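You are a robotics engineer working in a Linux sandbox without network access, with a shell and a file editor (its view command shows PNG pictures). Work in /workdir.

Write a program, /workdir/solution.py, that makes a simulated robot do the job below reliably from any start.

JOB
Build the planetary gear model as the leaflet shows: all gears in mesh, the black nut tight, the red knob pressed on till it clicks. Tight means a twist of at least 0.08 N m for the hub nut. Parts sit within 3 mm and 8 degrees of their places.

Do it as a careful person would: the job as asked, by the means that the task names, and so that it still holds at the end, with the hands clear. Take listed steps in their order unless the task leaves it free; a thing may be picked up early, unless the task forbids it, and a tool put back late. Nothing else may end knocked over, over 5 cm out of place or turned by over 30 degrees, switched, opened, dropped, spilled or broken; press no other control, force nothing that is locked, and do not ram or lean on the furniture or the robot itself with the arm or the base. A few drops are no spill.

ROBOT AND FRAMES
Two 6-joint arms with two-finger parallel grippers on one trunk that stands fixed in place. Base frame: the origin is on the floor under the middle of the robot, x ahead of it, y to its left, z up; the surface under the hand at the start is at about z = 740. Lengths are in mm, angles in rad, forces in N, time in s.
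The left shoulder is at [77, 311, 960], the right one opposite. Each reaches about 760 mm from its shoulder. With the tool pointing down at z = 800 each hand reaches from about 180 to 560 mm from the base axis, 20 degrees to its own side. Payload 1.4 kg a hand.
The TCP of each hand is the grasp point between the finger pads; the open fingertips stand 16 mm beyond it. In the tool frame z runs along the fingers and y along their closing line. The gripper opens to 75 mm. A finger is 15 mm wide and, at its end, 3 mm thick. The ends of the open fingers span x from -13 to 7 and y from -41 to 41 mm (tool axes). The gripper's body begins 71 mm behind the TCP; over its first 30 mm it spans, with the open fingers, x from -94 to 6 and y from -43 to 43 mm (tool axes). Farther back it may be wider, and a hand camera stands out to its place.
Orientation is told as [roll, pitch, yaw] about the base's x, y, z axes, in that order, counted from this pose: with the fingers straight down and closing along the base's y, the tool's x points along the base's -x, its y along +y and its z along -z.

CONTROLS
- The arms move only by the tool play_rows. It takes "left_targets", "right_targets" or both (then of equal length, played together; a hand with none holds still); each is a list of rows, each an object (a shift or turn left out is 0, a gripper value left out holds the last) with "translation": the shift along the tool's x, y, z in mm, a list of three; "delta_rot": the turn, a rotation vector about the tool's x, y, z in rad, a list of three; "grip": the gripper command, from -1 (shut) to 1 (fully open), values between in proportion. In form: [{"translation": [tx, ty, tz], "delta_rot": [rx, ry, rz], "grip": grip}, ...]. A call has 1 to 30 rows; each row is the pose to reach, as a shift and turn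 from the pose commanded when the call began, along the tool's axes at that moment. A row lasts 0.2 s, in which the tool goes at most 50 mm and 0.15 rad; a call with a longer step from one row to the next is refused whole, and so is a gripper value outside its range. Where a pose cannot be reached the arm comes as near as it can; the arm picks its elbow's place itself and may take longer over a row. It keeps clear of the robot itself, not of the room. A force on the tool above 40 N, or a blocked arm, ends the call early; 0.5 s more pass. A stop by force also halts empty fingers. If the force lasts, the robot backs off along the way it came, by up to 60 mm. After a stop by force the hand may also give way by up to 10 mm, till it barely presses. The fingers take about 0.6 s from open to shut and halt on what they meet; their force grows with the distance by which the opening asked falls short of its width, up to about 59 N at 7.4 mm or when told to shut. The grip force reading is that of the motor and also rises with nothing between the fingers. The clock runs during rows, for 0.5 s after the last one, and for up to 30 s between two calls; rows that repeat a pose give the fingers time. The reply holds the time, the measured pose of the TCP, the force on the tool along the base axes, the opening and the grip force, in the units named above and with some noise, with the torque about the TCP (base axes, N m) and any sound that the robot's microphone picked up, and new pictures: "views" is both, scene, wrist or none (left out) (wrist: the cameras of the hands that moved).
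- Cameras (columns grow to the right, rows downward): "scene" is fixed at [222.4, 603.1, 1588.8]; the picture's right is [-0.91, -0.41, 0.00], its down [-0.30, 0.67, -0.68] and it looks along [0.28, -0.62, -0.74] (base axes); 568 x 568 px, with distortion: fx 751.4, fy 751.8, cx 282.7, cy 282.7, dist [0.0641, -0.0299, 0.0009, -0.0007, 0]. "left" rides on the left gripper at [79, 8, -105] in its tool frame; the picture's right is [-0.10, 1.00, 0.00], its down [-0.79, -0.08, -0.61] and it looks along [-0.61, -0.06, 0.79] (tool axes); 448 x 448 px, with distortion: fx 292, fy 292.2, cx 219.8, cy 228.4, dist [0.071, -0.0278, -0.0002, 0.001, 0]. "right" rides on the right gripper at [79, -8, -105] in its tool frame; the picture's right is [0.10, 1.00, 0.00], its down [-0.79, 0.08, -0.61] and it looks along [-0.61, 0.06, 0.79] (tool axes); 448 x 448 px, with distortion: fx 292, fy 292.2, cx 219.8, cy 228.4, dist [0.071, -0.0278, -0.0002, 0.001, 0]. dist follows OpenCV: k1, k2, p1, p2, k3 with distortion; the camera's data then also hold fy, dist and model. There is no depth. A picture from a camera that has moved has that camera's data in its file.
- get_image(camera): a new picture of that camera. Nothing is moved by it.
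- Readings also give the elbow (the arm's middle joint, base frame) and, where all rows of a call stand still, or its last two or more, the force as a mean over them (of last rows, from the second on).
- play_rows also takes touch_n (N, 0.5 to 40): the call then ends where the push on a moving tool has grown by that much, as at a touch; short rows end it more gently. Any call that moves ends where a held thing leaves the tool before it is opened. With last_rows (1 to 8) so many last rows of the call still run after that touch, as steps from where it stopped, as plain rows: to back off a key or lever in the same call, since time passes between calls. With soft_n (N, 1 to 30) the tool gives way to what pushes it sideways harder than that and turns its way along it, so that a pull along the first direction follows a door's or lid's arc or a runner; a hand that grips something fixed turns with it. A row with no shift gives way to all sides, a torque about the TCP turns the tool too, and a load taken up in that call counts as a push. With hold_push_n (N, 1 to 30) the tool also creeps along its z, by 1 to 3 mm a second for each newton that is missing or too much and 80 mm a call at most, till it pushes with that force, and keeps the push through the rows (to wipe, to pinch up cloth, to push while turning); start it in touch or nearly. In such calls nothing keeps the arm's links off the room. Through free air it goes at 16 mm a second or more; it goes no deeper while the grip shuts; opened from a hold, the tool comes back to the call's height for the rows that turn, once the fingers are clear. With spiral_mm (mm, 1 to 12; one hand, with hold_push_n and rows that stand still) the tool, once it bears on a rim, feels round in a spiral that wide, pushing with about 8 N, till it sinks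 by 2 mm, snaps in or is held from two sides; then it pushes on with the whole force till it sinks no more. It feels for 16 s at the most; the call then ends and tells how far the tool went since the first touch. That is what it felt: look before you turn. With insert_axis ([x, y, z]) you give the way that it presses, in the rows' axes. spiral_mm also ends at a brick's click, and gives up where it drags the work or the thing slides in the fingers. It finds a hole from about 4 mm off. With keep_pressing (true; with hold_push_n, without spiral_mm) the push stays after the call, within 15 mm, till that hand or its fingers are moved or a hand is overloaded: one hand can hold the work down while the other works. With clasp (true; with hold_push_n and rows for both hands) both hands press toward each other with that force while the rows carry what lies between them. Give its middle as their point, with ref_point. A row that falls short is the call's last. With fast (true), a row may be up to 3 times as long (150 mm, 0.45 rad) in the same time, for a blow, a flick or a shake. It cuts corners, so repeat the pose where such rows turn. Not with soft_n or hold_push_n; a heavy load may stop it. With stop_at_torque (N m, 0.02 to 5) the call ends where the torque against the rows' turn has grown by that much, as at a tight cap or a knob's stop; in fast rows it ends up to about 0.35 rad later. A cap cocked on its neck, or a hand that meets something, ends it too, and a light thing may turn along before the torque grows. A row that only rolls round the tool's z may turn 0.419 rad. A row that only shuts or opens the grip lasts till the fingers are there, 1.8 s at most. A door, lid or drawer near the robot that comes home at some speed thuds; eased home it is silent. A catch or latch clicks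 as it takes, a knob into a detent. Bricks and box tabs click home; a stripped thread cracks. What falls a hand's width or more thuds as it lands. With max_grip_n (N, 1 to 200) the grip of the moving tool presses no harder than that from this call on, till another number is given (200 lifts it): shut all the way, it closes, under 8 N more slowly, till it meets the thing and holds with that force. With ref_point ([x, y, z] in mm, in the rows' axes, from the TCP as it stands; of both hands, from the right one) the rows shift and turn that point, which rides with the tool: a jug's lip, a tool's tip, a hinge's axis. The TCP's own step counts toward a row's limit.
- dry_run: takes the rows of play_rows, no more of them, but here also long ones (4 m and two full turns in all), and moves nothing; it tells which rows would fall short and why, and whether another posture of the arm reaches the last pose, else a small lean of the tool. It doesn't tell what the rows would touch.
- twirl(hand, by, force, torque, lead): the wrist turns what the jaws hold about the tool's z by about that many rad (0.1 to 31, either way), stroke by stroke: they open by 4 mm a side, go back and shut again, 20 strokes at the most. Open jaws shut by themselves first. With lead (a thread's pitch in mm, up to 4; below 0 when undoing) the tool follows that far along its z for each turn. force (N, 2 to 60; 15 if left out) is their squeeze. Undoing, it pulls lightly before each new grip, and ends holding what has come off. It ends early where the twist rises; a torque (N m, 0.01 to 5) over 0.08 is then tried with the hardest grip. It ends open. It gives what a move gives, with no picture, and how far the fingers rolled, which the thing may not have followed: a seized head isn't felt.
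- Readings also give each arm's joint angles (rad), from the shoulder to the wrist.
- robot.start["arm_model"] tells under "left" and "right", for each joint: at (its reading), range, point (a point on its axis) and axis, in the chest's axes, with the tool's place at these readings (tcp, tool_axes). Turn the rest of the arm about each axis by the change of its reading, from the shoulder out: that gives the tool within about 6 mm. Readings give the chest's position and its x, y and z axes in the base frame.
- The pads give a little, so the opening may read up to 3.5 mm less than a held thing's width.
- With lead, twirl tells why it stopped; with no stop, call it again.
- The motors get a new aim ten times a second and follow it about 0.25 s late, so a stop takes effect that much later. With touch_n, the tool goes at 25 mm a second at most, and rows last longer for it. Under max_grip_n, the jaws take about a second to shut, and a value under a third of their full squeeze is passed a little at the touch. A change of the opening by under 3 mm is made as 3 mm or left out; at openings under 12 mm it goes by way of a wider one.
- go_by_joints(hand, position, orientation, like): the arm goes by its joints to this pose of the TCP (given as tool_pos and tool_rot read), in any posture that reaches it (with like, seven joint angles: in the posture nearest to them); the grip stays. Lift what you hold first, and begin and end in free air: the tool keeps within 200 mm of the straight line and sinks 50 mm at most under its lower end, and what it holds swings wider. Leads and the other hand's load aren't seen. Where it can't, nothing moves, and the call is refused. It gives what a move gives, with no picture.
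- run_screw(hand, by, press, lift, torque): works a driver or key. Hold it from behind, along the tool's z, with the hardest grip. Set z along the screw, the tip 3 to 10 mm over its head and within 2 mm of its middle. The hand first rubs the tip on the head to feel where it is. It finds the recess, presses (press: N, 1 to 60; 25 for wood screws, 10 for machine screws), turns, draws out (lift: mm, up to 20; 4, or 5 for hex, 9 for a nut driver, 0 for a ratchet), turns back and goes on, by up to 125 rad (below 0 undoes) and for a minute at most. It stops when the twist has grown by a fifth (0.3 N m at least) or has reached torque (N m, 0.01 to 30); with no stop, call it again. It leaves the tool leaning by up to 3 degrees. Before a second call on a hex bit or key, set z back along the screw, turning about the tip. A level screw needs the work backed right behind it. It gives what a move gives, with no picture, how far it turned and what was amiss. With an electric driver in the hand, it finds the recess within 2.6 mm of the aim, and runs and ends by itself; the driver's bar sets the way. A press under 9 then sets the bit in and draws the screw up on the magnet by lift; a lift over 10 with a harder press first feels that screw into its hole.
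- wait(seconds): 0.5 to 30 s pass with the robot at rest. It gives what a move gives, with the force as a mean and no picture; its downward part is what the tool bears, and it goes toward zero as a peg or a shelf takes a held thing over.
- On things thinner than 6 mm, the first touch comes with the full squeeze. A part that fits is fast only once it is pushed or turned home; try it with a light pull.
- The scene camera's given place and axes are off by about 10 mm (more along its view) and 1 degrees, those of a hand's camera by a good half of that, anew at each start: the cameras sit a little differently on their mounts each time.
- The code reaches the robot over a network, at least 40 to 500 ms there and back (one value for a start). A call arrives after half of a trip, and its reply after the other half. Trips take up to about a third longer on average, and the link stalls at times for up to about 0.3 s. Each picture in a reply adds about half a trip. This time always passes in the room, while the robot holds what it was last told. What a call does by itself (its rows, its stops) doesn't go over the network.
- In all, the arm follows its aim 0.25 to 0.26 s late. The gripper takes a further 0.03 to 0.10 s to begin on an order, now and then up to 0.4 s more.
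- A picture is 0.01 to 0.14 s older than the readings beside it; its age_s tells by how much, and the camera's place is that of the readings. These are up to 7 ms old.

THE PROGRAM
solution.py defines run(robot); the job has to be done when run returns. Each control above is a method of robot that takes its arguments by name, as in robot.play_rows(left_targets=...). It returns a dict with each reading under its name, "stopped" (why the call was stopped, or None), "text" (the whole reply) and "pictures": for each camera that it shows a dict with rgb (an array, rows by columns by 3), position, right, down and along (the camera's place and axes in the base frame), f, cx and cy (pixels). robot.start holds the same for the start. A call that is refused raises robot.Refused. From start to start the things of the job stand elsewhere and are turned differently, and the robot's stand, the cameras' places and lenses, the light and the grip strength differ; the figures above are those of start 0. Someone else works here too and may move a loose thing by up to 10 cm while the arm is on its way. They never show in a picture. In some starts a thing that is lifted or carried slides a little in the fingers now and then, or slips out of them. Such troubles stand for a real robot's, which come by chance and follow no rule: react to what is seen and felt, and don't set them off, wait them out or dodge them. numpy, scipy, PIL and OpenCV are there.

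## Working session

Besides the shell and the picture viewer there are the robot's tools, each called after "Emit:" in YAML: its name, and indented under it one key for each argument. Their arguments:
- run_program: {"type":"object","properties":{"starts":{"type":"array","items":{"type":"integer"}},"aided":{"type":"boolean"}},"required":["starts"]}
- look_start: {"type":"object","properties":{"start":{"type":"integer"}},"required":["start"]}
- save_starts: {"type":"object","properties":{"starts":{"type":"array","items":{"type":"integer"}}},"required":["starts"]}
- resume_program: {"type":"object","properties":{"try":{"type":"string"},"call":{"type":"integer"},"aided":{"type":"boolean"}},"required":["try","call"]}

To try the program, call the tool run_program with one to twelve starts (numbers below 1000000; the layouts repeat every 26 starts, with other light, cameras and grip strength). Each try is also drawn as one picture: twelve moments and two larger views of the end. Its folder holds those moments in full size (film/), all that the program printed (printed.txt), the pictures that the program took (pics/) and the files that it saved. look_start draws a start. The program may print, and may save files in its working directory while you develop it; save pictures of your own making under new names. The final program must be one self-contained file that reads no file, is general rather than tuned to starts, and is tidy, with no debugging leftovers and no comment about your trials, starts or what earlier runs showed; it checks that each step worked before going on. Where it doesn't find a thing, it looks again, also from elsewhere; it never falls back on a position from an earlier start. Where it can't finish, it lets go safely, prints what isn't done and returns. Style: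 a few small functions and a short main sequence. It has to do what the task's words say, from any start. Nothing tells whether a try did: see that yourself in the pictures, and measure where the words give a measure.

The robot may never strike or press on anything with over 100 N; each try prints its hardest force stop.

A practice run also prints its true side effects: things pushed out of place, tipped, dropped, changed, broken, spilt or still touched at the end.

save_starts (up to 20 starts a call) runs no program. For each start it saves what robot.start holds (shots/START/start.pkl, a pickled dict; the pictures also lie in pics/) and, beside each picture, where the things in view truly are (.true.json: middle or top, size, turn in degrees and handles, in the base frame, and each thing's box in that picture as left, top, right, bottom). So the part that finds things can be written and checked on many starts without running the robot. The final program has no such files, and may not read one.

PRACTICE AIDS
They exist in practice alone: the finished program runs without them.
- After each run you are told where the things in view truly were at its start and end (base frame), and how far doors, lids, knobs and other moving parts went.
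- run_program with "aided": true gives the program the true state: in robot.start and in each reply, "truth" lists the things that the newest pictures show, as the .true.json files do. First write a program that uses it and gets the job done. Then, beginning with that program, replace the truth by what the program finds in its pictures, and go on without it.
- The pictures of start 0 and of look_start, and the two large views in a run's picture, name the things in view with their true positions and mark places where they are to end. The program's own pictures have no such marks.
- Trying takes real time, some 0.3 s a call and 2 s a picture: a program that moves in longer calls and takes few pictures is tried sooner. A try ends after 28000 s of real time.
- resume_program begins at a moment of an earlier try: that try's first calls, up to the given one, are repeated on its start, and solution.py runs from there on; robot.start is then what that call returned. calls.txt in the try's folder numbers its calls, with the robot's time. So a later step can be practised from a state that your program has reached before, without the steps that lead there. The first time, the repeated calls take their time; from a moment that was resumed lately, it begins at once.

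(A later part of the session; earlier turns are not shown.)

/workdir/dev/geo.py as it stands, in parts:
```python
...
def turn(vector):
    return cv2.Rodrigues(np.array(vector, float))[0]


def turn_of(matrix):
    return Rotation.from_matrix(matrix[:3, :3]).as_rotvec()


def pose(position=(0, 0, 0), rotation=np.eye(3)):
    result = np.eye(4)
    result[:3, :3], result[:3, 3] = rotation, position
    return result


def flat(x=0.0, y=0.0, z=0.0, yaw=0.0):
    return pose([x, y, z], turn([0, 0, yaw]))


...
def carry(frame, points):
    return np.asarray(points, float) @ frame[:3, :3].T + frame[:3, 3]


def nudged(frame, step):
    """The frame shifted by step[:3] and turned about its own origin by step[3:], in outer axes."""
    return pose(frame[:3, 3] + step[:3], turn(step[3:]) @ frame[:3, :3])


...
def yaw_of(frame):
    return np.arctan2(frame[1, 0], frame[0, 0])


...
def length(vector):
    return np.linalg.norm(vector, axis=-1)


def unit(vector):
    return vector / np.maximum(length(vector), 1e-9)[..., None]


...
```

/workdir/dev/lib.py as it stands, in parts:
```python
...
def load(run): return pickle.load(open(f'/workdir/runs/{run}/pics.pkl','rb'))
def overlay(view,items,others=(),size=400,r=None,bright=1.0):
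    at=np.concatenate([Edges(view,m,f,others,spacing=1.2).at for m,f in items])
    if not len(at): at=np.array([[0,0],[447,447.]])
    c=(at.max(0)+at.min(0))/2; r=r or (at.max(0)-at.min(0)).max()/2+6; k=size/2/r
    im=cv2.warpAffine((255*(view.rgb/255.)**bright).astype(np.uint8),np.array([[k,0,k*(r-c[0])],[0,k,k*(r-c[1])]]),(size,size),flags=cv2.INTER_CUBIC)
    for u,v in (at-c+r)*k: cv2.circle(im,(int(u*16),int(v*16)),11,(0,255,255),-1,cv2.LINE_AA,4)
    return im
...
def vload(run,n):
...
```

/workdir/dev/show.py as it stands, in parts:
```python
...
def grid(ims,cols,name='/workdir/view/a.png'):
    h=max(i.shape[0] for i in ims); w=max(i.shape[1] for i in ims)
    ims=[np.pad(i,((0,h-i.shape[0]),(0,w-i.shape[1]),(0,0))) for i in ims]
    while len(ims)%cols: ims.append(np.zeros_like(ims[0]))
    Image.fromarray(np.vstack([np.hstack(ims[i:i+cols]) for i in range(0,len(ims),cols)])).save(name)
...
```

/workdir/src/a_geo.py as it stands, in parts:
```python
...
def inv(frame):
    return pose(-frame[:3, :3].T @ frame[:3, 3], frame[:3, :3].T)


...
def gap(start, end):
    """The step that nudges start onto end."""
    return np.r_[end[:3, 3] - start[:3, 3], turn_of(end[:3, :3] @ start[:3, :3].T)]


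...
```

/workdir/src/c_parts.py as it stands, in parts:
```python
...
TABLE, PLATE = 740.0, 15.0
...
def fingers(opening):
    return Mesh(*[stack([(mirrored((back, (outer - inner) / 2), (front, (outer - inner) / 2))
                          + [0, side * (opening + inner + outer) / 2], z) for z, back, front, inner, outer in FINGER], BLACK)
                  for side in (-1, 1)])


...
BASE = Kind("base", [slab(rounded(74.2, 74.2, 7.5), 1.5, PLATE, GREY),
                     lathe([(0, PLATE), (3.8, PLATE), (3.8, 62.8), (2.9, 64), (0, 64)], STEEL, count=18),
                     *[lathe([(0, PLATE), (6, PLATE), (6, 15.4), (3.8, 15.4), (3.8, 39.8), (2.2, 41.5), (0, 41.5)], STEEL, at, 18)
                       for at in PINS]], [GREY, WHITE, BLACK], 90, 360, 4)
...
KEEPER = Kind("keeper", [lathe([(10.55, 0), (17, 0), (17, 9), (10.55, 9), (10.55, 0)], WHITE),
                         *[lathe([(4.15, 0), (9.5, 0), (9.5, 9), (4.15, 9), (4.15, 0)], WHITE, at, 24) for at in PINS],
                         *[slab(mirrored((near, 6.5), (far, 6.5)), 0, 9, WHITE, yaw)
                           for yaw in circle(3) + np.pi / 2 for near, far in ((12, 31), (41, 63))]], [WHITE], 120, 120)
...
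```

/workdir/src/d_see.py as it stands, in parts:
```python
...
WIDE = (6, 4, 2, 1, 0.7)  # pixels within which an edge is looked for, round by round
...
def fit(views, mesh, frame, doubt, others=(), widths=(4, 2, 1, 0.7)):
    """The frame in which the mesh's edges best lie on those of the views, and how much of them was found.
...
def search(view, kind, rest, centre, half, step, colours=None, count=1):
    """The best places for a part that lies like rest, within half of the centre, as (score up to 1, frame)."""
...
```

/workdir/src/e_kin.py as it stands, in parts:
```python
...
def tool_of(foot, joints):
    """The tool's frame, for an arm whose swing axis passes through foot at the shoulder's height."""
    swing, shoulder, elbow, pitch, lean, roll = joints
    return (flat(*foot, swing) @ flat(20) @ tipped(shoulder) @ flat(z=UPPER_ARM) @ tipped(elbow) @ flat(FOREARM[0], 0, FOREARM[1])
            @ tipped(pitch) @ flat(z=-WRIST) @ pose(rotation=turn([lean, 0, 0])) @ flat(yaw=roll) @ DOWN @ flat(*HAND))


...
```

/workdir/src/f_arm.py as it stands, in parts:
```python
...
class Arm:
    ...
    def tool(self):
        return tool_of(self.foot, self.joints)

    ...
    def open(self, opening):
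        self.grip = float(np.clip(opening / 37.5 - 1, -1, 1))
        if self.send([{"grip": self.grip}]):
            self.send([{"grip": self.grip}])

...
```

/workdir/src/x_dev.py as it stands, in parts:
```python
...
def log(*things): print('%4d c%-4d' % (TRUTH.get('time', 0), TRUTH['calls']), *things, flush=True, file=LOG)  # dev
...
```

```bash
cd /workdir/runs; awk 'NR>=222 && NR<=270' 025_start27/log.txt | cut -c1-200; echo; head -50 025_start31/log.txt | cut -c1-200
```

```text
 554 c228    base 75 [ 0.6 -0.7  1.  -0.   0.  -0. ] 0.55
 554 c228    settle 75 planet [-0.  -0.2  0.2  0.3 -0.3 29.2] 0.35 TRUE-me [18.2  3.8 -2.4] foot [755.0, 771.0] tilt 1 yaw 124.0
 554 c228  checkpoint the planet put on
 554 c228  plan planet right [ 410. -320.  740.] cost 2.73 tilt 0.45 rolls [-0.1, -0.2]
 564 c233    notice nut ['0.49', '0.09']
 564 c233    noticed 76 nut [ 617.8 -175.3  749.6] [19.7  3.7  2.1] TRUE-me [ 7.2  5.3 -2.6] foot [740.0, 755.0] tilt 0 yaw 130.0
 564 c233    notice planet ['0.50', '0.50']
 564 c233    noticed 76 planet [623.9 -87.5 752.2] [8.1 6.5 4.2] TRUE-me [ 6.1  5.5 -4.2] foot [740.0, 755.0] tilt 0 yaw 90.0
 564 c233  plan planet right [ 410. -340.  740.] cost 2.99 tilt 0.60 rolls [0.1, 0.4]
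 569 c236    notice keeper ['0.31', '0.55']
 569 c236    noticed 77 keeper [604.9  43.3 746.7] [0.4 0.8 2.2] TRUE-me [-3.9  6.7 -2.7] foot [740.0, 749.0] tilt 0 yaw 107.0
 569 c236    notice planet ['0.46', '0.46', '0.46']
 569 c236    noticed 77 planet [616.4 -92.7 748.2] [-7.6 -5.2 -4. ] TRUE-me [13.6 10.7 -0.2] foot [740.0, 755.0] tilt 0 yaw 90.0
 569 c236  plan planet right [ 410. -320.  740.] cost 2.77 tilt 0.45 rolls [0.1, -0.2]
 577 c241    notice keeper ['0.56']
 577 c241    noticed 78 keeper [611.2  47.  749.6] [6.4 3.7 2.9] TRUE-me [-10.2   3.   -5.6] foot [740.0, 749.0] tilt 0 yaw 107.0
 577 c241    notice nut ['0.41', '0.41']
 577 c241    noticed 78 nut [ 617.2 -175.7  749.9] [-0.5 -0.3  0.3] TRUE-me [ 7.8  5.7 -2.9] foot [740.0, 755.0] tilt 0 yaw 130.0
 577 c241    notice planet ['0.45', '0.45', '0.45']
 577 c241    noticed 78 planet [624.8 -87.7 751.2] [8.4 4.9 2.9] TRUE-me [ 5.2  5.7 -3.2] foot [740.0, 755.0] tilt 0 yaw 90.0
 577 c241  plan planet right [ 410. -340.  740.] cost 2.96 tilt 0.61 rolls [0.1, 0.4]
 585 c246    notice keeper ['0.30', '0.54']
 585 c246    noticed 79 keeper [604.7  45.3 746.3] [-6.5 -1.8 -3.3] TRUE-me [-3.7  4.7 -2.3] foot [740.0, 749.0] tilt 0 yaw 107.0
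 585 c246    notice planet ['0.42', '0.42', '0.42']
 585 c246    noticed 79 planet [615.8 -91.6 748.2] [-9.  -3.9 -3. ] TRUE-me [14.2  9.6 -0.2] foot [740.0, 755.0] tilt 0 yaw 90.0
 585 c246  MISHAP Mishap('the planet keeps moving') 
 592 c249  checkpoint the planet put on
 592 c249  plan planet right [ 410. -320.  740.] cost 2.76 tilt 0.45 rolls [0.1, -0.2]
 596 c252    notice keeper ['0.58', '0.58']
 596 c252    noticed 80 keeper [611.2  50.1 749.9] [6.5 4.8 3.6] TRUE-me [-10.2  -0.1  -5.9] foot [740.0, 749.0] tilt 0 yaw 107.0
 596 c252    notice planet ['0.50', '0.27']
 596 c252    noticed 80 planet [623.7 -86.5 752.5] [7.9 5.1 4.3] TRUE-me [ 6.3  4.5 -4.5] foot [740.0, 755.0] tilt 0 yaw 90.0
 596 c252  plan planet right [ 410. -340.  740.] cost 2.94 tilt 0.60 rolls [0.1, 0.4]
 601 c255    notice keeper ['0.30', '0.54']
 601 c255    noticed 81 keeper [606.6  44.2 746.5] [-4.6 -5.9 -3.5] TRUE-me [-5.6  5.8 -2.5] foot [740.0, 749.0] tilt 0 yaw 107.0
 601 c255    notice planet ['0.44', '0.44']
 601 c255    noticed 81 planet [617.  -93.3 748.6] [-6.7 -6.8 -3.9] TRUE-me [13.  11.3 -0.6] foot [740.0, 755.0] tilt 0 yaw 90.0
 601 c255  plan planet right [ 410. -320.  740.] cost 2.76 tilt 0.45 rolls [0.1, -0.2]
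 607 c259    notice keeper ['0.25', '0.58']
 607 c259    noticed 82 keeper [612.2  48.9 750.3] [5.6 4.7 3.9] TRUE-me [-11.2   1.1  -6.3] foot [740.0, 749.0] tilt 0 yaw 107.0
 607 c259    notice planet ['0.46', '0.25']
 607 c259    noticed 82 planet [625.2 -87.  752.5] [8.2 6.3 4. ] TRUE-me [ 4.8  5.  -4.5] foot [740.0, 755.0] tilt 0 yaw 90.0
 607 c259  plan planet right [ 410. -340.  740.] cost 2.96 tilt 0.61 rolls [0.1, 0.4]
 612 c262    notice keeper ['0.54']
 612 c262    noticed 83 keeper [606.1  43.5 746.5] [-6.2 -5.5 -3.8] TRUE-me [-5.1  6.5 -2.5] foot [740.0, 749.0] tilt 0 yaw 107.0
 612 c262    notice planet ['0.45', '0.45']
 612 c262    noticed 83 planet [616.6 -93.7 748.5] [-8.6 -6.7 -4. ] TRUE-me [13.4 11.7 -0.5] foot [740.0, 755.0] tilt 0 yaw 90.0
 612 c262  MISHAP Mishap('the planet keeps moving') 
 618 c265  checkpoint the planet put on

   0 c0    checkpoint the parts found
   1 c3       resync left False [0. 0. 0. 0. 0. 0.]
   5 c6       resync right False [0. 0. 0. 0. 0. 0.]
  44 c32   spot base [('0.90', array([ 389., -273.])), ('0.90', array([ 389., -273.])), ('0.89', array([ 390., -273.])), ('0.85', array([ 395., -266.])), ('0.84', array([ 394., -266.])), ('0.83', arra
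  54 c36   sight 12 [ 386.3 -261.7  739.5] [-0.3 -1.5 85.8] 0.61
  58 c38   sight 13 [ 389.4 -264.8  739.6] [-0.7 -1.8 86.3] 0.65
  63 c40   sight 14 [ 387.8 -270.3  744.7] [-2.  -1.6 85.9] 0.61
  68 c42   sight 15 [ 386.2 -270.   738.5] [-1.3 -1.7 86.1] 0.67
  72 c44   sight 16 [ 387.7 -275.9  744.4] [-3.  -1.3 85.7] 0.56
  77 c46   sight 17 [ 390.6 -273.7  741.2] [-2. -2. 86.] 0.65
  81 c48   sight 18 [ 388.  -277.4  735.6] [-2.2 -1.7 85.8] 0.58
  95 c52   sight 19 [ 389.6 -309.5  765.9] [-6.6 -0.3 83.3] 0.64
  99 c54   sight 20 [ 394.8 -313.3  760.9] [-6.2  0.1 83. ] 0.67
 102 c56   sight 21 [ 389.2 -312.2  762.9] [-5.3  0.7 83. ] 0.62
 106 c58   sight 22 [ 389.2 -311.9  770.4] [-5.9  0.5 83.5] 0.58
 110 c60   sight 23 [ 382.9 -306.6  762.6] [-3.7  2.1 83.5] 0.59
 110 c60   fingers [-1.6 -2.1  0.2] 0.6160009898603641
 110 c60   fingers [ 0.1 -0.  -1.5] 0.6230560209775159
 110 c60   calibrated 0.59 [(array([  1. ,  -4.3,  10.7,  30.2,   0.3, -22. ]), array([-3.8, -0.9, -0.4, -1.3,  0.9, -1.1])), (array([12.6, 13.3,  6. , 65.5, 10.8, 21.2]), array([ 6.9, -1.2, -9. , 11.
 110 c60   spot rack [('0.87', array([450., 116.])), ('0.87', array([450., 115.])), ('0.85', array([447., 116.])), ('0.81', array([441., 113.])), ('0.80', array([441., 114.])), ('0.80', array([441., 1
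 110 c60   spot planet [('0.84', array([ 373., -130.])), ('0.83', array([ 379., -134.])), ('0.83', array([386., 234.])), ('0.82', array([354., 124.])), ('0.81', array([ 378., -133.])), ('0.81', array(
 110 c60   spot sun [('0.82', array([263.,  91.])), ('0.79', array([264.,  88.])), ('0.58', array([272.,  89.]))]
 110 c60   spot ring [('0.72', array([ 700., -386.])), ('0.45', array([ 699., -386.]))]
 110 c60   spot keeper [('0.73', array([604., 144.])), ('0.69', array([618., 144.])), ('0.65', array([616., 143.])), ('0.56', array([596., 142.])), ('0.46', array([606., 140.]))]
 110 c60   spot crank [('0.83', array([ 517., -121.])), ('0.81', array([ 517., -121.])), ('0.81', array([ 517., -121.])), ('0.78', array([ 526., -124.])), ('0.78', array([ 524., -124.])), ('0.76', arr
 110 c60   spot nut [('0.83', array([ 427., -385.])), ('0.81', array([ 428., -386.])), ('0.57', array([563., 547.])), ('0.56', array([563., 546.])), ('0.52', array([811., 542.])), ('0.37', array([216.
 110 c60   spot knob [('0.83', array([ 537., -167.])), ('0.82', array([ 545., -170.])), ('0.80', array([ 544., -170.])), ('0.76', array([ 544., -169.])), ('0.60', array([ 539., -173.])), ('0.60', arra
 135 c65   rack [445.8 114.9 735.9] [ 0.3  0.3 89.9] 0.56
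 135 c65     bearing [446.3 167.8 747.6] 1.0 0.63 TRUE-me [13.7 -5.8  3.9] foot [752.0, 759.0] tilt 0 yaw -90.0
 135 c65     bearing [446.   63.  748.2] 1.0 0.62 TRUE-me [13.9 -5.   3.3] foot [752.0, 759.0] tilt 0 yaw -90.0
 135 c65     bearing [446.2 115.3 747.9] 1.0 0.59 TRUE-me [13.7 -5.3  3.6] foot [752.0, 759.0] tilt 0 yaw -90.0
 135 c65   checkpoint the bearing put on
 135 c65   plan bearing right final cost 2.36 tilt 0.02 rolls [-1.7, -0.2]
 146 c69   rack [450.1 112.3 741.7] [ 0.5 -0.4 90.1] 0.56
 146 c69     bearing [450.5 112.6 753.3] 1.0 0.67 TRUE-me [ 9.5 -2.6 -1.8] foot [752.0, 759.0] tilt 0 yaw -90.0
 146 c69     bearing [450.1 165.1 754.2] 0.0 0.64 TRUE-me [ 9.9 -3.1 -2.7] foot [752.0, 759.0] tilt 0 yaw -90.0
 146 c69     bearing [450.6  60.2 753.1] 1.0 0.64 TRUE-me [ 9.4 -2.2 -1.6] foot [752.0, 759.0] tilt 0 yaw -90.0
 146 c69     noticed 26 bearing [450.6  60.2 756.6] [ 4.6 -2.8  4.9] TRUE-me [ 9.4 -2.2 -1.6] foot [752.0, 759.0] tilt 0 yaw -90.0
 146 c69   plan bearing right final cost 1.97 tilt 0.02 rolls [-1.7, -0.2]
 149 c72   rack [451.3 112.  738. ] [ 0.4 -0.9 90.3] 0.53
 149 c72     bearing [451.3 114.  750.3] 1.0 0.67 TRUE-me [ 8.7 -4.   1.2] foot [752.0, 759.0] tilt 0 yaw -90.0
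 149 c72     bearing [451.5  60.4 749.7] 1.0 0.59 TRUE-me [ 8.5 -2.4  1.8] foot [752.0, 759.0] tilt 0 yaw -90.0
 149 c72     noticed 27 bearing [451.5  60.4 753.2] [ 0.8  0.2 -3.4] TRUE-me [ 8.5 -2.4  1.8] foot [752.0, 759.0] tilt 0 yaw -90.0
 153 c73      land [2.4 2.8 6.5] [ 0.7 -0.8  0.3] [-0.8  8.6  7.9  1.2 -1.2 -5. ] [0. 0. 0. 0. 0. 0.]
 156 c74      land [ 4.3  6.  14.8] [ 0.9 -1.4  0.5] [ -4.7  10.3  38.2 -18.9   2.2  -3.2] [0. 0. 0. 0. 0. 0.]
 160 c75      land [0.2 1.7 3.5] [ 0.1 -0.3  0.3] [-2.9  1.1 11.6 -7.4  1.5 -3.1] [ 1.1 -0.4 -4.7  2.9 -0.6  1.3]
 163 c76      sink [5.1 4.9 4.1] [ 0.9 -1.2  0.2]
 166 c77      sink [-0.3  0.8  0.9] [-0.1 -0.2  0.4]
 168 c78      shut 20.2 21
 178 c83     hold 28 [ 0.9  0.3 -1.8  0.1 -0.1 -0. ] 0.54
```

```bash
cd /workdir/dev; cat > t1.py <<'E'
from lib import *
for run,ns in (('025_start31',range(114,120)),):
    for n in ns:
        v=vload(run,n); print(n,v.d['side'],v.joints, v.tool[:3,3], v.d['offsets']*1000)
E
python t1.py; cat show.py
```

```text
114 left [-0.33  1.17 -0.95 -0.54  0.04  0.2 ] [564.97 134.67 816.98] [12.65 13.33  6.   65.51 10.84 21.16]
115 left [-0.34  1.02 -0.44 -1.08  0.08  0.19] [573.8  133.72 770.02] [12.65 13.33  6.   65.51 10.84 21.16]
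116 left [-0.33  1.22 -0.9  -0.63  0.05  0.18] [567.64 136.63 780.23] [12.65 13.33  6.   65.51 10.84 21.16]
117 left [-0.34  1.01 -0.43 -1.09  0.08  0.19] [572.68 133.12 770.58] [12.65 13.33  6.   65.51 10.84 21.16]
118 left [-0.33  1.2  -1.   -0.51  0.05  0.18] [567.71 137.18 816.72] [12.65 13.33  6.   65.51 10.84 21.16]
119 left [-0.34  1.03 -0.46 -1.06  0.08  0.19] [575.23 132.39 771.  ] [12.65 13.33  6.   65.51 10.84 21.16]
import pickle,sys,numpy as np,cv2
from PIL import Image
def grid(ims,cols,name='/workdir/view/a.png'):
    h=max(i.shape[0] for i in ims); w=max(i.shape[1] for i in ims)
    ims=[np.pad(i,((0,h-i.shape[0]),(0,w-i.shape[1]),(0,0))) for i in ims]
    while len(ims)%cols: ims.append(np.zeros_like(ims[0]))
    Image.fromarray(np.vstack([np.hstack(ims[i:i+cols]) for i in range(0,len(ims),cols)])).save(name)
def label(im,t):
    im=np.ascontiguousarray(im).copy(); cv2.putText(im,str(t),(4,16),cv2.FONT_HERSHEY_SIMPLEX,0.5,(255,255,0),1,cv2.LINE_AA); return im
def zoom(im,c,r,k):
    M=np.array([[k,0,k*(r-c[0])],[0,k,k*(r-c[1])]],float)
    return cv2.warpAffine(im,M,(int(2*r*k),int(2*r*k)),flags=cv2.INTER_CUBIC)
```

```bash
cd /workdir/dev; cat > t1.py <<'E'
from lib import *
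ims=[]
for run,ns in (('025_start31',range(114,118)),):
    for n in ns:
        v=vload(run,n); w=vload(run,n+1)
        k=[p for p in w.parts if p.kind is KEEPER][0]
        f,s=fit([v],KEEPER.mesh,k.frame,[20,20,20,.2,.2,.2],widths=WIDE)
        print(n,k.frame[:3,3],f[:3,3],np.degrees(turn_of(f@flat(yaw=-yaw_of(f)))),np.degrees(yaw_of(f)),s,'cam',v.pose[:3,3], 'cam in part', (inv(f)@v.pose)[:3,3])
        ims.append(overlay(v,[(KEEPER.mesh,f),(fingers(v.opening),v.tool)],size=500))
grid(ims,2)
E
python t1.py; grep -n "" ../runs/025_start31/calls.txt | sed -n 408,416p | cut -c1-300
```

```text
114 [619.93 145.   738.02] [619.88 145.02 738.06] [0.23 0.17 0.  ] 104.54244218261282 0.6383351349041769 cam [456.04 150.1  904.69] cam in part [ 46.83 157.62 166.12]
115 [606.84 143.85 735.79] [606.89 143.85 735.75] [0.37 0.54 0.  ] 104.57888409243236 0.6440410765309695 cam [451.16 151.41 836.69] cam in part [ 47.37 149.56  99.42]
116 [619.19 145.46 737.42] [619.25 145.46 737.37] [0.1  0.16 0.  ] 104.55985759615656 0.6230054184608824 cam [459.27 152.67 868.53] cam in part [ 47.5  153.34 130.69]
117 [606.44 143.67 735.52] [606.47 143.68 735.52] [0.32 0.57 0.  ] 104.56004915313234 0.6349371904805946 cam [450.   151.13 837.08] cam in part [ 47.35 150.39  99.96]
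408:408 892.1 s play_rows
409:409 893.8 s play_rows
410:410 894.1 s get_image
411:411 895.9 s play_rows
412:412 898.4 s play_rows
413:413 898.6 s get_image
414:414 900.3 s play_rows
415:415 901.8 s play_rows
416:416 903.9 s play_rows
```

View /workdir/view/a.png

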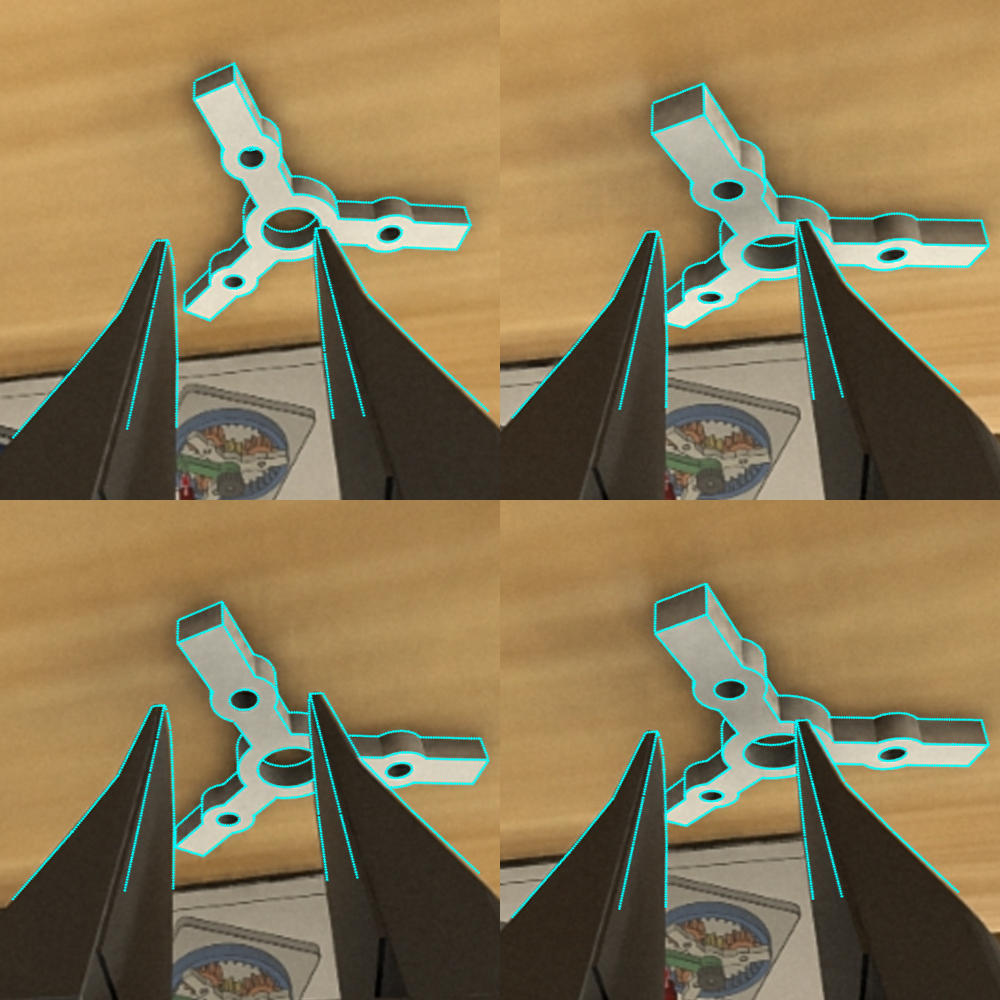

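```bash
cd /workdir/runs/025_start31; ls pics | wc -l; ls pics | sed -n '1,6p;225,250p'; cat film/*.json 2>/dev/null | head -5
```

```text
330
000_left.json
000_left.png
000_right.json
000_right.png
000_scene.json
000_scene.png
445_right.json
445_right.png
447_right.json
447_right.png
449_right.json
449_right.png
450_right.json
450_right.png
454_right.json
454_right.png
460_left.json
460_left.png
464_left.json
464_left.png
468_left.json
468_left.png
471_left.json
471_left.png
477_left.json
477_left.png
480_left.json
480_left.png
484_left.json
484_left.png
487_left.json
487_left.png
```

```bash
cd /workdir/dev; cat > t1.py <<'E'
from lib import *
import json
fs=sorted(glob.glob('../runs/025_start31/pics/*_*.json'))[3:]
fs=[f for f in fs if 'true' not in f]
J0=json.load(open('../runs/025_start31/pics/000_left.json')); print(J0)
for n in range(112,120):
    v=vload('025_start31',n); j=json.load(open(fs[n]))
    print(fs[n][-14:],n,np.array(j['position']),v.pose[:3,3],np.array(j['position'])-v.pose[:3,3],np.array(j['along']),v.pose[:3,2],j.get('age_s'))
E
python t1.py
```

```text
{'position': [213.6, 421.0, 1059.9], 'right': [0.0825, 0.9966, -0.006], 'down': [0.8016, -0.0627, 0.5946], 'along': [0.5922, -0.0539, -0.804], 'f': 292.0, 'cx': 219.8, 'cy': 228.4, 'fy': 292.2, 'dist': [0.071, -0.0278, -0.0002, 0.001, 0], 'model': 'radial', 'age_s': 0.033}
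450_right.json 112 [ 278.1 -285.5  875.4] [ 273.98 -284.98  879.24] [ 4.12 -0.52 -3.84] [ 0.58 -0.24 -0.77] [ 0.55 -0.25 -0.8 ] 0.041
454_right.json 113 [ 276.6 -285.5  911.7] [ 272.35 -284.61  914.88] [ 4.25 -0.89 -3.18] [ 0.58 -0.25 -0.78] [ 0.54 -0.25 -0.8 ] 0.025
/460_left.json 114 [477.4 143.8 901.9] [456.04 150.1  904.69] [21.36 -6.3  -2.79] [ 0.82 -0.17 -0.54] [ 0.77 -0.14 -0.62] 0.04
/464_left.json 115 [476.6 144.1 837.7] [451.16 151.41 836.69] [25.44 -7.31  1.01] [ 0.9  -0.19 -0.38] [ 0.87 -0.15 -0.47] 0.022
/468_left.json 116 [480.9 145.1 864.6] [459.27 152.67 868.53] [21.63 -7.57 -3.93] [ 0.82 -0.18 -0.55] [ 0.77 -0.14 -0.63] 0.04
/471_left.json 117 [475.5 143.9 838.1] [450.   151.13 837.08] [25.5  -7.23  1.02] [ 0.9  -0.19 -0.38] [ 0.87 -0.16 -0.47] 0.024
/477_left.json 118 [479.7 145.4 900.7] [459.   152.96 904.64] [20.7  -7.56 -3.94] [ 0.82 -0.18 -0.55] [ 0.77 -0.14 -0.62] 0.026
/480_left.json 119 [478.2 143.1 839. ] [452.8  150.28 838.01] [25.4  -7.18  0.99] [ 0.9  -0.19 -0.39] [ 0.87 -0.16 -0.47] 0.027
```

```bash
cd /workdir/dev; cat > t2.py <<'E'
from lib import *
import re
num=lambda s: np.array([float(x) for x in s.split()])
rows=[]
for run in sorted(glob.glob('../runs/02[2345]_start*')):
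    f=run+'/log.txt'
    if not os.path.exists(f): f=run+'/printed.txt'
    base=None
    for l in open(f):
        m=re.search(r'calibrated.*TRUE-me \[(.*?)\]',l)
        if m: base=num(m[1])
        m=re.search(r'noticed (\d+) (planet|sun|nut|bearing|ring) \[(.*?)\].*TRUE-me \[(.*?)\]',l)
        if m and base is not None:
            d=pickle.load(open(run+'/v%03d.pkl'%int(m[1]),'rb'))
            foot=np.array([60,300 if d['side']=='left' else -300]); p=num(m[3]); e=num(m[4]); r=unit(p[:2]-foot)
            rows.append((run[-11:],d['side'],m[2],d['joints'],e[:2]@r,e[2],length(p[:2]-foot)))
import collections
G=collections.defaultdict(list)
for r in rows: G[r[:2]].append(r)
for k,g in G.items():
    el=np.array([r[3][2] for r in g])
    if el.min()<-0.6:
        g.sort(key=lambda r:r[3][2]); print(k)
        last=9
        for r in g:
            if abs(r[3][2]-last)>0.07: print('    ',r[2][:4],r[3],'rad %.1f z %.1f  R %d'%r[4:]); last=r[3][2]
E
python t2.py | head -150
```

```text
('022_start10', 'left')
     plan [-0.13  1.16 -0.76 -1.06 -0.06 -0.06] rad -10.2 z 1.9  R 710
     plan [-0.21  1.19 -0.68 -1.38  0.03 -1.55] rad -10.8 z 1.7  R 710
     plan [-0.33  0.94 -0.51 -0.34 -0.05 -0.21] rad -9.2 z 0.7  R 464
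     plan [-0.33  0.96 -0.41 -0.49 -0.05 -0.21] rad -9.4 z 0.4  R 465
     plan [-0.18  0.91 -0.32 -0.53 -0.03  0.16] rad -10.6 z 1.5  R 466
     plan [-0.14  0.79 -0.23 -0.76 -0.06 -0.11] rad -9.3 z 0.9  R 465
     plan [-0.14  0.85 -0.16 -0.88 -0.06 -0.11] rad -9.2 z 0.9  R 464
     bear [-0.35  0.79 -0.08 -0.8  -0.34 -0.94] rad -8.6 z 2.1  R 444
('022_start10', 'right')
     plan [ 0.41  1.27 -1.   -0.35 -0.02 -1.69] rad 1.4 z -2.9  R 533
     plan [ 0.41  1.13 -0.9  -0.34 -0.02 -1.69] rad 4.5 z -1.6  R 530
('022_start13', 'left')
     nut [-0.66  1.13 -1.02 -0.57  0.05  0.09] rad -0.9 z -0.4  R 665
     plan [-0.3   1.09 -0.71 -0.99  0.04  0.04] rad 4.2 z 1.7  R 611
     plan [-0.3   1.13 -0.64 -1.1   0.05  0.05] rad 4.9 z 2.2  R 610
     bear [-0.45  0.95 -0.55 -0.41  0.    0.18] rad 3.4 z -0.5  R 440
     bear [-0.45  0.98 -0.46 -0.52  0.    0.19] rad 2.9 z 0.3  R 440
     plan [-0.94  0.95 -0.37 -0.58  0.03 -0.02] rad 0.3 z -3.1  R 429
     plan [-0.34  0.8  -0.24 -0.39  0.43  1.64] rad 4.6 z -0.5  R 386
     plan [-0.34  0.81 -0.13 -0.57  0.43  1.61] rad 4.1 z -0.4  R 387
     ring [-0.9   0.59 -0.06 -0.54  0.03  0.04] rad 0.8 z -4.9  R 355
     sun [-0.6   0.6   0.04 -0.65  0.02  0.1 ] rad 3.4 z -1.9  R 359
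     ring [-0.76  0.6   0.11 -0.73  0.03 -0.01] rad 1.3 z -4.0  R 353
     plan [ 0.08  0.49  0.3  -0.8   0.03  0.69] rad 4.9 z -0.2  R 329
('022_start17', 'right')
     sun [ 0.71  1.19 -0.99 -0.4   0.03 -0.24] rad -4.1 z -0.7  R 575
     plan [ 0.3   1.27 -0.8  -1.21  0.28  0.17] rad -3.2 z 0.6  R 665
     plan [ 0.29  1.21 -0.67 -1.19  0.11 -1.55] rad -4.4 z -0.1  R 675
     plan [-0.21  0.63  0.07 -0.66  0.06 -0.11] rad -7.9 z -1.4  R 358
     bear [ 0.74  0.58  0.15 -0.69  0.06 -0.02] rad -4.9 z 1.5  R 349
('022_start17', 'left')
     plan [-0.2   1.27 -0.72 -1.32  0.04 -1.59] rad -1.0 z 7.0  R 697
     plan [-0.21  1.23 -0.65 -1.36  0.04 -1.59] rad -0.2 z 6.9  R 692
     plan [-0.21  1.04 -0.58 -1.05  0.03 -1.58] rad -1.1 z 5.4  R 693
     plan [-0.21  1.02 -0.48 -1.1   0.04 -1.57] rad -1.2 z 6.0  R 696
     bear [-0.31  0.95 -0.39 -0.52 -0.02  0.23] rad -2.8 z 5.1  R 425
     plan [-0.43  0.66 -0.   -0.64 -0.02  0.09] rad -2.7 z 2.9  R 371
('022_start22', 'left')
     ring [-0.36  1.28 -1.04 -1.02 -0.33 -0.31] rad 0.1 z -0.5  R 704
     plan [-0.44  1.23 -0.91 -1.15  0.13  0.13] rad -1.2 z 0.1  R 673
     plan [-0.47  1.07 -0.66 -0.97  0.1   0.22] rad 0.0 z 0.1  R 668
     plan [-0.47  1.1  -0.58 -1.09  0.1   0.21] rad 0.4 z -0.1  R 668
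     plan [-0.43  1.02 -0.46 -1.34  0.01  0.03] rad -0.1 z 0.3  R 672
     bear [-0.32  0.93 -0.36 -0.54 -0.02  0.11] rad -1.9 z 0.0  R 426
     sun [-0.21  0.9  -0.29 -0.57 -0.02 -0.01] rad -1.9 z -0.1  R 352
     sun [-0.09  0.87 -0.21 -0.61 -0.02 -0.11] rad -2.1 z 0.5  R 352
     plan [ 0.17  0.61  0.05 -0.67 -0.    0.13] rad -1.5 z -0.7  R 361
('/022_start5', 'right')
     bear [ 0.68  1.19 -0.97 -0.26  0.02 -1.68] rad 5.4 z -0.1  R 531
     sun [ 0.88  1.14 -0.85 -0.31  0.   -1.64] rad 3.6 z -2.4  R 443
     sun [ 1.09  0.95 -0.59 -0.4   0.01  0.07] rad 5.7 z -3.4  R 441
     sun [ 1.07  0.99 -0.51 -0.52  0.01  0.07] rad 5.3 z -3.1  R 441
     ring [-0.57  0.63 -0.08 -0.58 -0.    0.02] rad 12.0 z -3.1  R 366
     nut [-0.42  0.66  0.02 -0.71  0.    0.01] rad 13.5 z 0.0  R 376
     plan [ 0.46  0.7   0.11 -0.85  0.   -0.15] rad 11.0 z -1.7  R 358
('/022_start8', 'left')
     plan [-0.49  1.25 -1.02 -0.86  0.1   0.2 ] rad 4.9 z -1.7  R 701
     plan [-0.56  1.13 -0.9  -0.25 -0.03  1.12] rad 7.6 z -3.2  R 397
     bear [-0.54  1.07 -0.78 -0.32 -0.01  0.06] rad 11.6 z 0.6  R 454
     plan [-0.54  1.08 -0.67 -0.44 -0.01  0.06] rad 10.0 z -0.1  R 395
     plan [-0.43  0.92 -0.49 -0.45 -0.03  0.2 ] rad 12.5 z -0.3  R 392
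     plan [-0.43  0.96 -0.41 -0.56 -0.03  0.2 ] rad 11.3 z -0.0  R 394
     plan [-0.65  0.77 -0.19 -0.61 -0.02  0.03] rad 13.5 z -0.9  R 391
     plan [-0.66  0.81 -0.1  -0.75 -0.02  0.04] rad 12.1 z -0.4  R 393
('/022_start8', 'right')
     plan [ 0.43  1.21 -0.93 -0.83 -0.08 -0.21] rad -3.2 z 2.6  R 691
     plan [ 0.34  1.18 -0.71 -1.23  0.09 -1.54] rad -6.2 z 1.7  R 689
     plan [ 0.33  1.16 -0.63 -1.27  0.09 -1.54] rad -4.7 z 3.4  R 692
     plan [ 0.32  0.99 -0.42 -1.11  0.09 -1.53] rad -3.2 z 3.4  R 693
('024_start10', 'left')
     plan [-0.13  1.25 -0.95 -0.97 -0.07 -0.07] rad -8.9 z -2.1  R 648
     plan [-0.13  1.25 -0.81 -1.11 -0.06 -0.05] rad -9.9 z 0.5  R 650
     plan [-0.22  1.35 -0.66 -1.63  0.02 -1.56] rad -10.6 z 3.3  R 710
     plan [ 0.21  0.34  0.83 -1.61 -0.62 -0.82] rad -9.3 z 2.3  R 353
('024_start11', 'left')
     sun [-0.26  1.28 -0.96 -1.26 -0.07 -0.02] rad -7.2 z -1.5  R 711
     sun [-0.26  1.22 -0.87 -1.12  0.    0.03] rad -7.1 z 2.1  R 708
     sun [-0.25  1.2  -0.79 -1.15  0.    0.03] rad -8.8 z 3.4  R 704
('024_start15', 'left')
     plan [ 0.08  1.21 -0.87 -1.06 -0.07 -0.07] rad 4.7 z 3.7  R 644
     plan [ 0.09  1.21 -0.77 -1.17 -0.06 -0.05] rad 4.0 z 3.3  R 644
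     plan [-0.01  1.34 -0.7  -1.59  0.07 -1.5 ] rad 5.0 z 3.9  R 704
     plan [ 0.58  0.35  0.82 -1.72 -0.53 -0.66] rad 4.4 z 1.6  R 360
('024_start17', 'left')
     plan [-0.15  1.25 -0.94 -1.    0.11  0.06] rad -1.5 z 10.7  R 647
     plan [-0.15  1.26 -0.85 -1.08  0.13  0.08] rad -1.1 z 10.2  R 646
     plan [-0.21  1.36 -0.67 -1.67  0.05 -1.59] rad -0.5 z 11.4  R 707
     plan [ 0.14  0.34  0.82 -1.62 -0.58 -0.85] rad -3.6 z 6.2  R 349
('024_start20', 'left')
     plan [-0.17  1.27 -0.93 -0.84 -0.02 -0.  ] rad -9.8 z -5.1  R 626
     plan [-0.26  1.32 -0.76 -1.49  0.08 -1.5 ] rad -14.8 z -4.2  R 715
     plan [-0.17  1.13 -0.67 -1.17 -0.05 -0.04] rad -14.4 z -2.8  R 631
     plan [-0.21  0.29  0.84 -1.56 -0.29 -0.43] rad -25.8 z 3.1  R 353
('024_start23', 'left')
     plan [-0.36  1.28 -0.85 -1.27 -0.08  1.57] rad -0.1 z -0.6  R 695
     plan [-0.36  1.33 -0.76 -1.4  -0.08  1.57] rad 0.4 z -0.3  R 695
     plan [-0.52  1.12 -0.69 -1.03  0.03 -1.45] rad 0.1 z -0.5  R 693
     nut [-0.72  0.73  0.02 -1.32 -0.44 -0.52] rad 0.8 z -2.8  R 590
('/024_start8', 'right')
     plan [ 0.43  1.27 -1.05 -0.77 -0.08 -0.19] rad -5.8 z -3.7  R 680
     plan [ 0.42  1.15 -0.81 -0.89 -0.04 -0.1 ] rad -4.4 z -1.4  R 677
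     plan [ 0.33  1.28 -0.73 -1.26  0.07 -1.54] rad -6.1 z -1.4  R 676
     plan [ 0.49  1.26 -0.64 -1.37 -0.03  1.49] rad -5.3 z -1.4  R 678
('025_start26', 'right')
     ring [ 0.36  1.08 -0.95 -0.12  0.01 -1.69] rad 1.8 z -2.0  R 467
     plan [ 0.47  1.21 -0.84 -1.19 -0.14 -0.15] rad 4.2 z -0.3  R 657
     plan [ 0.45  1.21 -0.62 -1.38 -0.01 -0.03] rad 5.1 z 0.4  R 656
     ring [-0.15  1.03 -0.52 -0.5   0.01 -0.27] rad 4.3 z -1.0  R 464
     nut [ 0.68  0.5   0.24 -0.73  0.01 -0.02] rad 2.7 z 0.2  R 321
     nut [ 0.46  0.58  0.32 -0.89  0.02  0.06] rad 4.3 z -0.4  R 319
('025_start26', 'left')
     sun [-0.13  1.21 -0.9  -0.74  0.08  0.05] rad 0.5 z 0.1  R 588
     plan [-0.19  1.07 -0.73 -0.33  0.04 -1.14] rad 0.2 z -0.1  R 485
     sun [-0.11  1.02 -0.64 -0.97  0.12  0.09] rad 1.5 z -0.1  R 587
     bear [-0.47  1.03 -0.55 -0.46  0.02  0.98] rad -0.5 z -0.8  R 468
     bear [-0.32  0.87 -0.4  -0.45  0.03  0.05] rad 1.6 z 0.3  R 421
     sun [-0.01  0.59  0.05 -0.64  0.04  0.  ] rad 4.1 z -1.3  R 354
     plan [-0.09  0.59  0.13 -0.71  0.05  0.34] rad 2.0 z -0.1  R 350
     plan [-0.23  0.65  0.21 -0.84  0.05  0.14] rad 2.1 z -0.4  R 339
('025_start27', 'right')
     plan [ 0.37  1.21 -1.01 -0.75  0.06  0.15] rad 5.8 z -4.9  R 604
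     bear [ 0.77  1.12 -0.89 -0.48 -0.18 -0.74] rad 8.3 z -2.7  R 529
     plan [ 0.62  1.11 -0.66 -0.47 -0.03 -1.38] rad 7.7 z -3.4  R 427
     plan [ 0.37  1.12 -0.59 -1.17  0.06  0.14] rad 16.5 z -0.5  R 593
     plan [ 0.86  0.86 -0.36 -0.57  0.    0.52] rad 12.6 z -3.3  R 422
('025_start28', 'left')
     plan [-0.46  1.2  -0.95 -0.43 -0.    0.1 ] rad -6.9 z 0.6  R 537
     plan [-0.56  1.05 -0.66 -0.31 -0.01 -0.94] rad -6.7 z 0.3  R 537
     plan [-0.57  1.04 -0.55 -0.45 -0.01 -0.94] rad -6.9 z -0.0  R 537
     bear [-0.34  0.97 -0.41 -0.49 -0.01 -0.12] rad -7.6 z 2.4  R 430
     plan [-0.24  0.76 -0.13 -0.57 -0.16  1.74] rad -5.1 z 3.0  R 535
     plan [-0.24  0.75  0.03 -0.8  -0.14  1.76] rad -5.3 z 2.0  R 536
('025_start28', 'right')
     sun [ 0.54  1.08 -0.81 -0.24  0.   -0.96] rad 0.4 z -1.9  R 479
     sun [ 0.54  1.11 -0.74 -0.35 -0.   -0.96] rad -0.2 z -1.4  R 480
     sun [ 0.79  1.06 -0.6  -0.46 -0.01  0.07] rad 0.9 z -1.5  R 479
     plan [ 0.15  0.61  0.11 -0.7  -0.01  0.08] rad -0.7 z -0.1  R 353
('025_start29', 'left')
     plan [ 0.19  1.18 -0.93 -0.67 -0.06 -0.21] rad -2.2 z 0.3  R 584
     plan [ 0.19  1.21 -0.85 -0.77 -0.06 -0.21] rad -2.3 z 0.3  R 584
     plan [ 0.2   1.08 -0.75 -0.31  0.    1.56] rad -3.5 z -0.2  R 586
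     plan [ 0.2   1.09 -0.64 -0.44  0.    1.65] rad -3.3 z -0.1  R 585
     bear [-0.24  0.98 -0.44 -0.26  0.34 -1.04] rad -3.2 z 1.0  R 409
     bear [-0.21  0.87 -0.35 -0.45  0.01  0.12] rad -3.2 z -0.2  R 413
     bear [-0.09  0.87 -0.23 -0.59 -0.    0.01] rad -4.9 z 0.6  R 406
     plan [ 0.37  0.6   0.11 -0.68  0.   -0.17] rad -0.8 z -0.7  R 351
('025_start29', 'right')
     plan [ 0.45  1.14 -0.82 -0.94 -0.07 -0.24] rad 7.5 z -0.8  R 613
     ring [ 0.14  1.06 -0.73 -0.36  0.02 -1.7 ] rad 5.9 z -1.4  R 560
```

```bash
cd /workdir/dev; cat > t3.py <<'E'
from lib import *
import re
num=lambda s: np.array([float(x) for x in s.split()])
out={}
for run in sorted(glob.glob('../runs/02[245]_start*')):
    f=run+'/log.txt'; name=run.split('/')[-1]
    if not os.path.exists(f): f=run+'/printed.txt'
    sights=[];obs=[];done=False; mounts={}; told={}
    for l in open(f):
        m=re.search(r'calibrated.*TRUE-me \[(.*?)\]',l)
        if m: done=True
        m=re.search(r'sight (\d+) \[(.*?)\] \[(.*?)\] (\S+)',l)
        if m and not done and float(m[4])>0.44:
            v=vload(name,int(m[1])); fr,s=fit([v],BASE.mesh,pose(num(m[2]),turn(np.radians(num(m[3])))),[15,15,15,.08,.08,.1],widths=(1,0.7))
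            sights.append((v.d['side'],v.joints,inv(v.pose)@fr)); told[v.d['side']]=v.d['mount']
            tb=[t for t in v.d['truth'] if 'base' in t['name']]
            if tb: base=tb[0]
        m=re.search(r'noticed (\d+) (planet|sun|nut|bearing|ring) \[(.*?)\].*TRUE-me \[(.*?)\]',l)
        if m:
            d=pickle.load(open(run+'/v%03d.pkl'%int(m[1]),'rb')); mounts.setdefault(d['side'],d['mount'])
            obs.append((d['side'],m[2],d['joints'],carry(inv(d['pose']),num(m[3])),num(m[3])+num(m[4])))
    out[name]=dict(sights=sights,obs=obs,mounts=mounts,told=told,base=base)
pickle.dump(out,open('cal3.pkl','wb')); print(len(out))
E
time python t3.py
cat > t4.py <<'E'
from lib import *
D=pickle.load(open('cal3.pkl','rb'))
FOOT={'left':np.array([60,300,960.]),'right':np.array([60,-300,960.])}
# truth-aided fit of offsets per arm with wide priors
for name,d in D.items():
    for side in d['mounts']:
        S=[s for s in d['sights'] if s[0]==side]; O=[o for o in d['obs'] if o[0]==side]
        if len(S)<4 or len(O)<4: continue
        c=np.array(d['base']['centre'],float); M=d['mounts'][side]
        y0=yaw_of(tool_of(FOOT[side],S[0][1])@M@S[0][2])
        def res(x):
            off=x[:6]*0.1; m=nudged(M,x[6:12]*[.5,.5,.5,.003,.003,.003]); foot=FOOT[side]+x[12:15]*[0.5,.5,1]
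            pl=flat(c[0]+.4*x[15],c[1]+.4*x[16],TABLE,y0+.2*x[17])
            a=np.ravel([gap(pl,tool_of(foot,j+off)@m@s)*[1.5,1.5,1.5,300,300,300] for _,j,s in S])
            b=np.ravel([carry(tool_of(foot,j+off)@m,p)-t for _,_,j,p,t in O])
            return np.r_[x,a,b]
        r=least_squares(res,np.zeros(18),loss='soft_l1')
        print(name,side[0],len(S),len(O),np.round(r.x[:6]*100),r.x[12:15],'sight %.2f obs %.2f'%(np.sqrt(np.mean(r.fun[18:18+6*len(S)]**2)),np.percentile(np.abs(r.fun[18+6*len(S):]),80)))
E
time python t4.py
```

```text
25
022_start10 l 7 47 [-11.  -9.   9. -55.  44.  24.] [-18.11  -3.3   -0.15] sight 1.57 obs 0.68
022_start13 l 6 59 [  6. -13.  -0.  19. -18. -19.] [ 6.61  1.39 -7.73] sight 1.07 obs 1.65
022_start17 r 7 16 [ 21.  -3.  11. -46. -60.  41.] [-9.06  4.48  1.96] sight 2.45 obs 1.33
022_start17 l 7 30 [ -8. -18.  21. -26.  22.  61.] [ 0.15  2.09 -1.4 ] sight 2.64 obs 0.83
022_start22 l 6 47 [ -6.  -5.   8. -23.  14. -50.] [-1.81 -2.46  0.62] sight 0.85 obs 1.06
022_start5 r 7 29 [  1.   6.  -2.  36.  -1. -24.] [20.11 -2.91 -1.02] sight 0.80 obs 1.16
022_start5 l 6 8 [ -3.  17. -15.  88.  13.  26.] [37.8   0.7  -1.76] sight 1.63 obs 1.57
022_start8 l 6 17 [ -7.  18. -23.  53.  22. -35.] [20.75 -0.09  0.13] sight 1.78 obs 1.70
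022_start8 r 4 32 [  9. -13.  24. -43. -21.  30.] [-1.14 -0.13  0.89] sight 1.31 obs 0.75
024_start10 l 7 6 [-12.  -4.  14. -63.  42.  21.] [-14.61  -0.63   2.21] sight 1.35 obs 2.27
024_start11 l 6 14 [ -8. -15.  23. -53.   2. -15.] [-12.02  -0.02  -0.14] sight 1.44 obs 1.90
024_start15 l 7 5 [  0.  -7.  14.  -6.  -3. -26.] [ 8.17  0.02 -0.45] sight 1.19 obs 0.99
024_start17 l 5 5 [ -2. -20.  30. -34.  17.  59.] [ 0.19  0.4  -1.23] sight 2.54 obs 3.21
024_start20 l 6 5 [   1.    5.   25. -145.   -4.  -34.] [-21.55   0.43   8.4 ] sight 2.99 obs 3.22
024_start23 l 6 10 [ -6.   0.  -5.  -7.  14. -52.] [ 0.06 -0.16 -0.11] sight 0.53 obs 0.46
024_start8 r 5 14 [  9.  -7.   9. -37. -20.  26.] [-6.98 -0.53  0.4 ] sight 1.67 obs 1.04
025_start26 r 4 9 [  4.  -3.   4.  -8. -10.   5.] [ 2.67 -0.08  0.12] sight 0.66 obs 0.90
025_start26 l 4 16 [ 16.   7. -11.   4. -46.   3.] [-0.04  4.3  -0.69] sight 0.67 obs 0.73
025_start27 r 5 61 [ -19.   28. -118.  156.    8.  -24.] [  4.01  -0.64 -13.28] sight 2.91 obs 2.02
025_start28 l 7 12 [ -6.  -5.   6. -41.  10. -68.] [-10.1   -0.47  -0.32] sight 1.78 obs 1.54
025_start28 r 7 26 [ -5.   3.   1. -14.  10.  49.] [0.27 2.17 0.99] sight 19.93 obs 1.13
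025_start29 l 7 17 [  2.  -4.   5. -27.  -7.  84.] [-6.74  5.76 -0.12] sight 0.78 obs 0.77
025_start29 r 6 8 [  9.   5.  -1.  16. -24.  91.] [11.55  4.96  0.2 ] sight 0.86 obs 0.78
025_start30 l 5 22 [  8.  -6.   7. -18. -35.  39.] [-1.83  9.31 -0.94] sight 0.75 obs 0.92
025_start30 r 4 7 [ -1.  -8.  25. -40.  20.  46.] [ 0.03  0.05 -1.85] sight 1.05 obs 1.23
025_start31 r 7 22 [ -3.   5.  -2.  35.  -1. -17.] [18.76 -1.04 -1.1 ] sight 1.01 obs 1.54
025_start31 l 5 7 [-0. 17. -9. 82. 12. 26.] [40.26  0.03 -0.65] sight 1.62 obs 1.59
025_start32 l 5 4 [ 10.  13. -22.  48.  -6. -10.] [ 5.57 -1.58  0.31] sight 3.07 obs 11.37
025_start33 l 6 4 [ -2. -20.  24. -36.   6.  19.] [-1.05  1.31  0.03] sight 1.34 obs 51.47
025_start34 l 5 22 [ -5.  12. -11.  48.  19. -33.] [24.55 -0.43 -0.65] sight 1.66 obs 1.29
025_start34 r 6 11 [  7.  -7.   7. -37. -22.  17.] [-11.28   1.14   0.07] sight 1.28 obs 1.33
025_start35 l 5 20 [ 4.  0. 11. 34.  1.  9.] [24.65  1.27 -0.9 ] sight 1.06 obs 1.67
025_start35 r 6 7 [-1.  0.  6. 23. -8. -8.] [18.17 -0.72  0.11] sight 1.07 obs 1.06
025_start36 l 5 50 [ -9.  -6.   2. -50.  44.  21.] [-18.79  -5.65  -0.15] sight 1.49 obs 0.92
025_start37 l 4 25 [ -3.  -8.  11. -53.  -2. -22.] [-15.99   2.64  -0.08] sight 1.63 obs 1.20
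025_start37 r 7 4 [  4.   6. -11.  33. -11.   7.] [13.81 -0.22 -0.45] sight 0.80 obs 0.95
real	0m18.769s
user	0m17.159s
sys	0m1.431s

real	1m0.731s
user	1m0.604s
sys	0m0.112s
```

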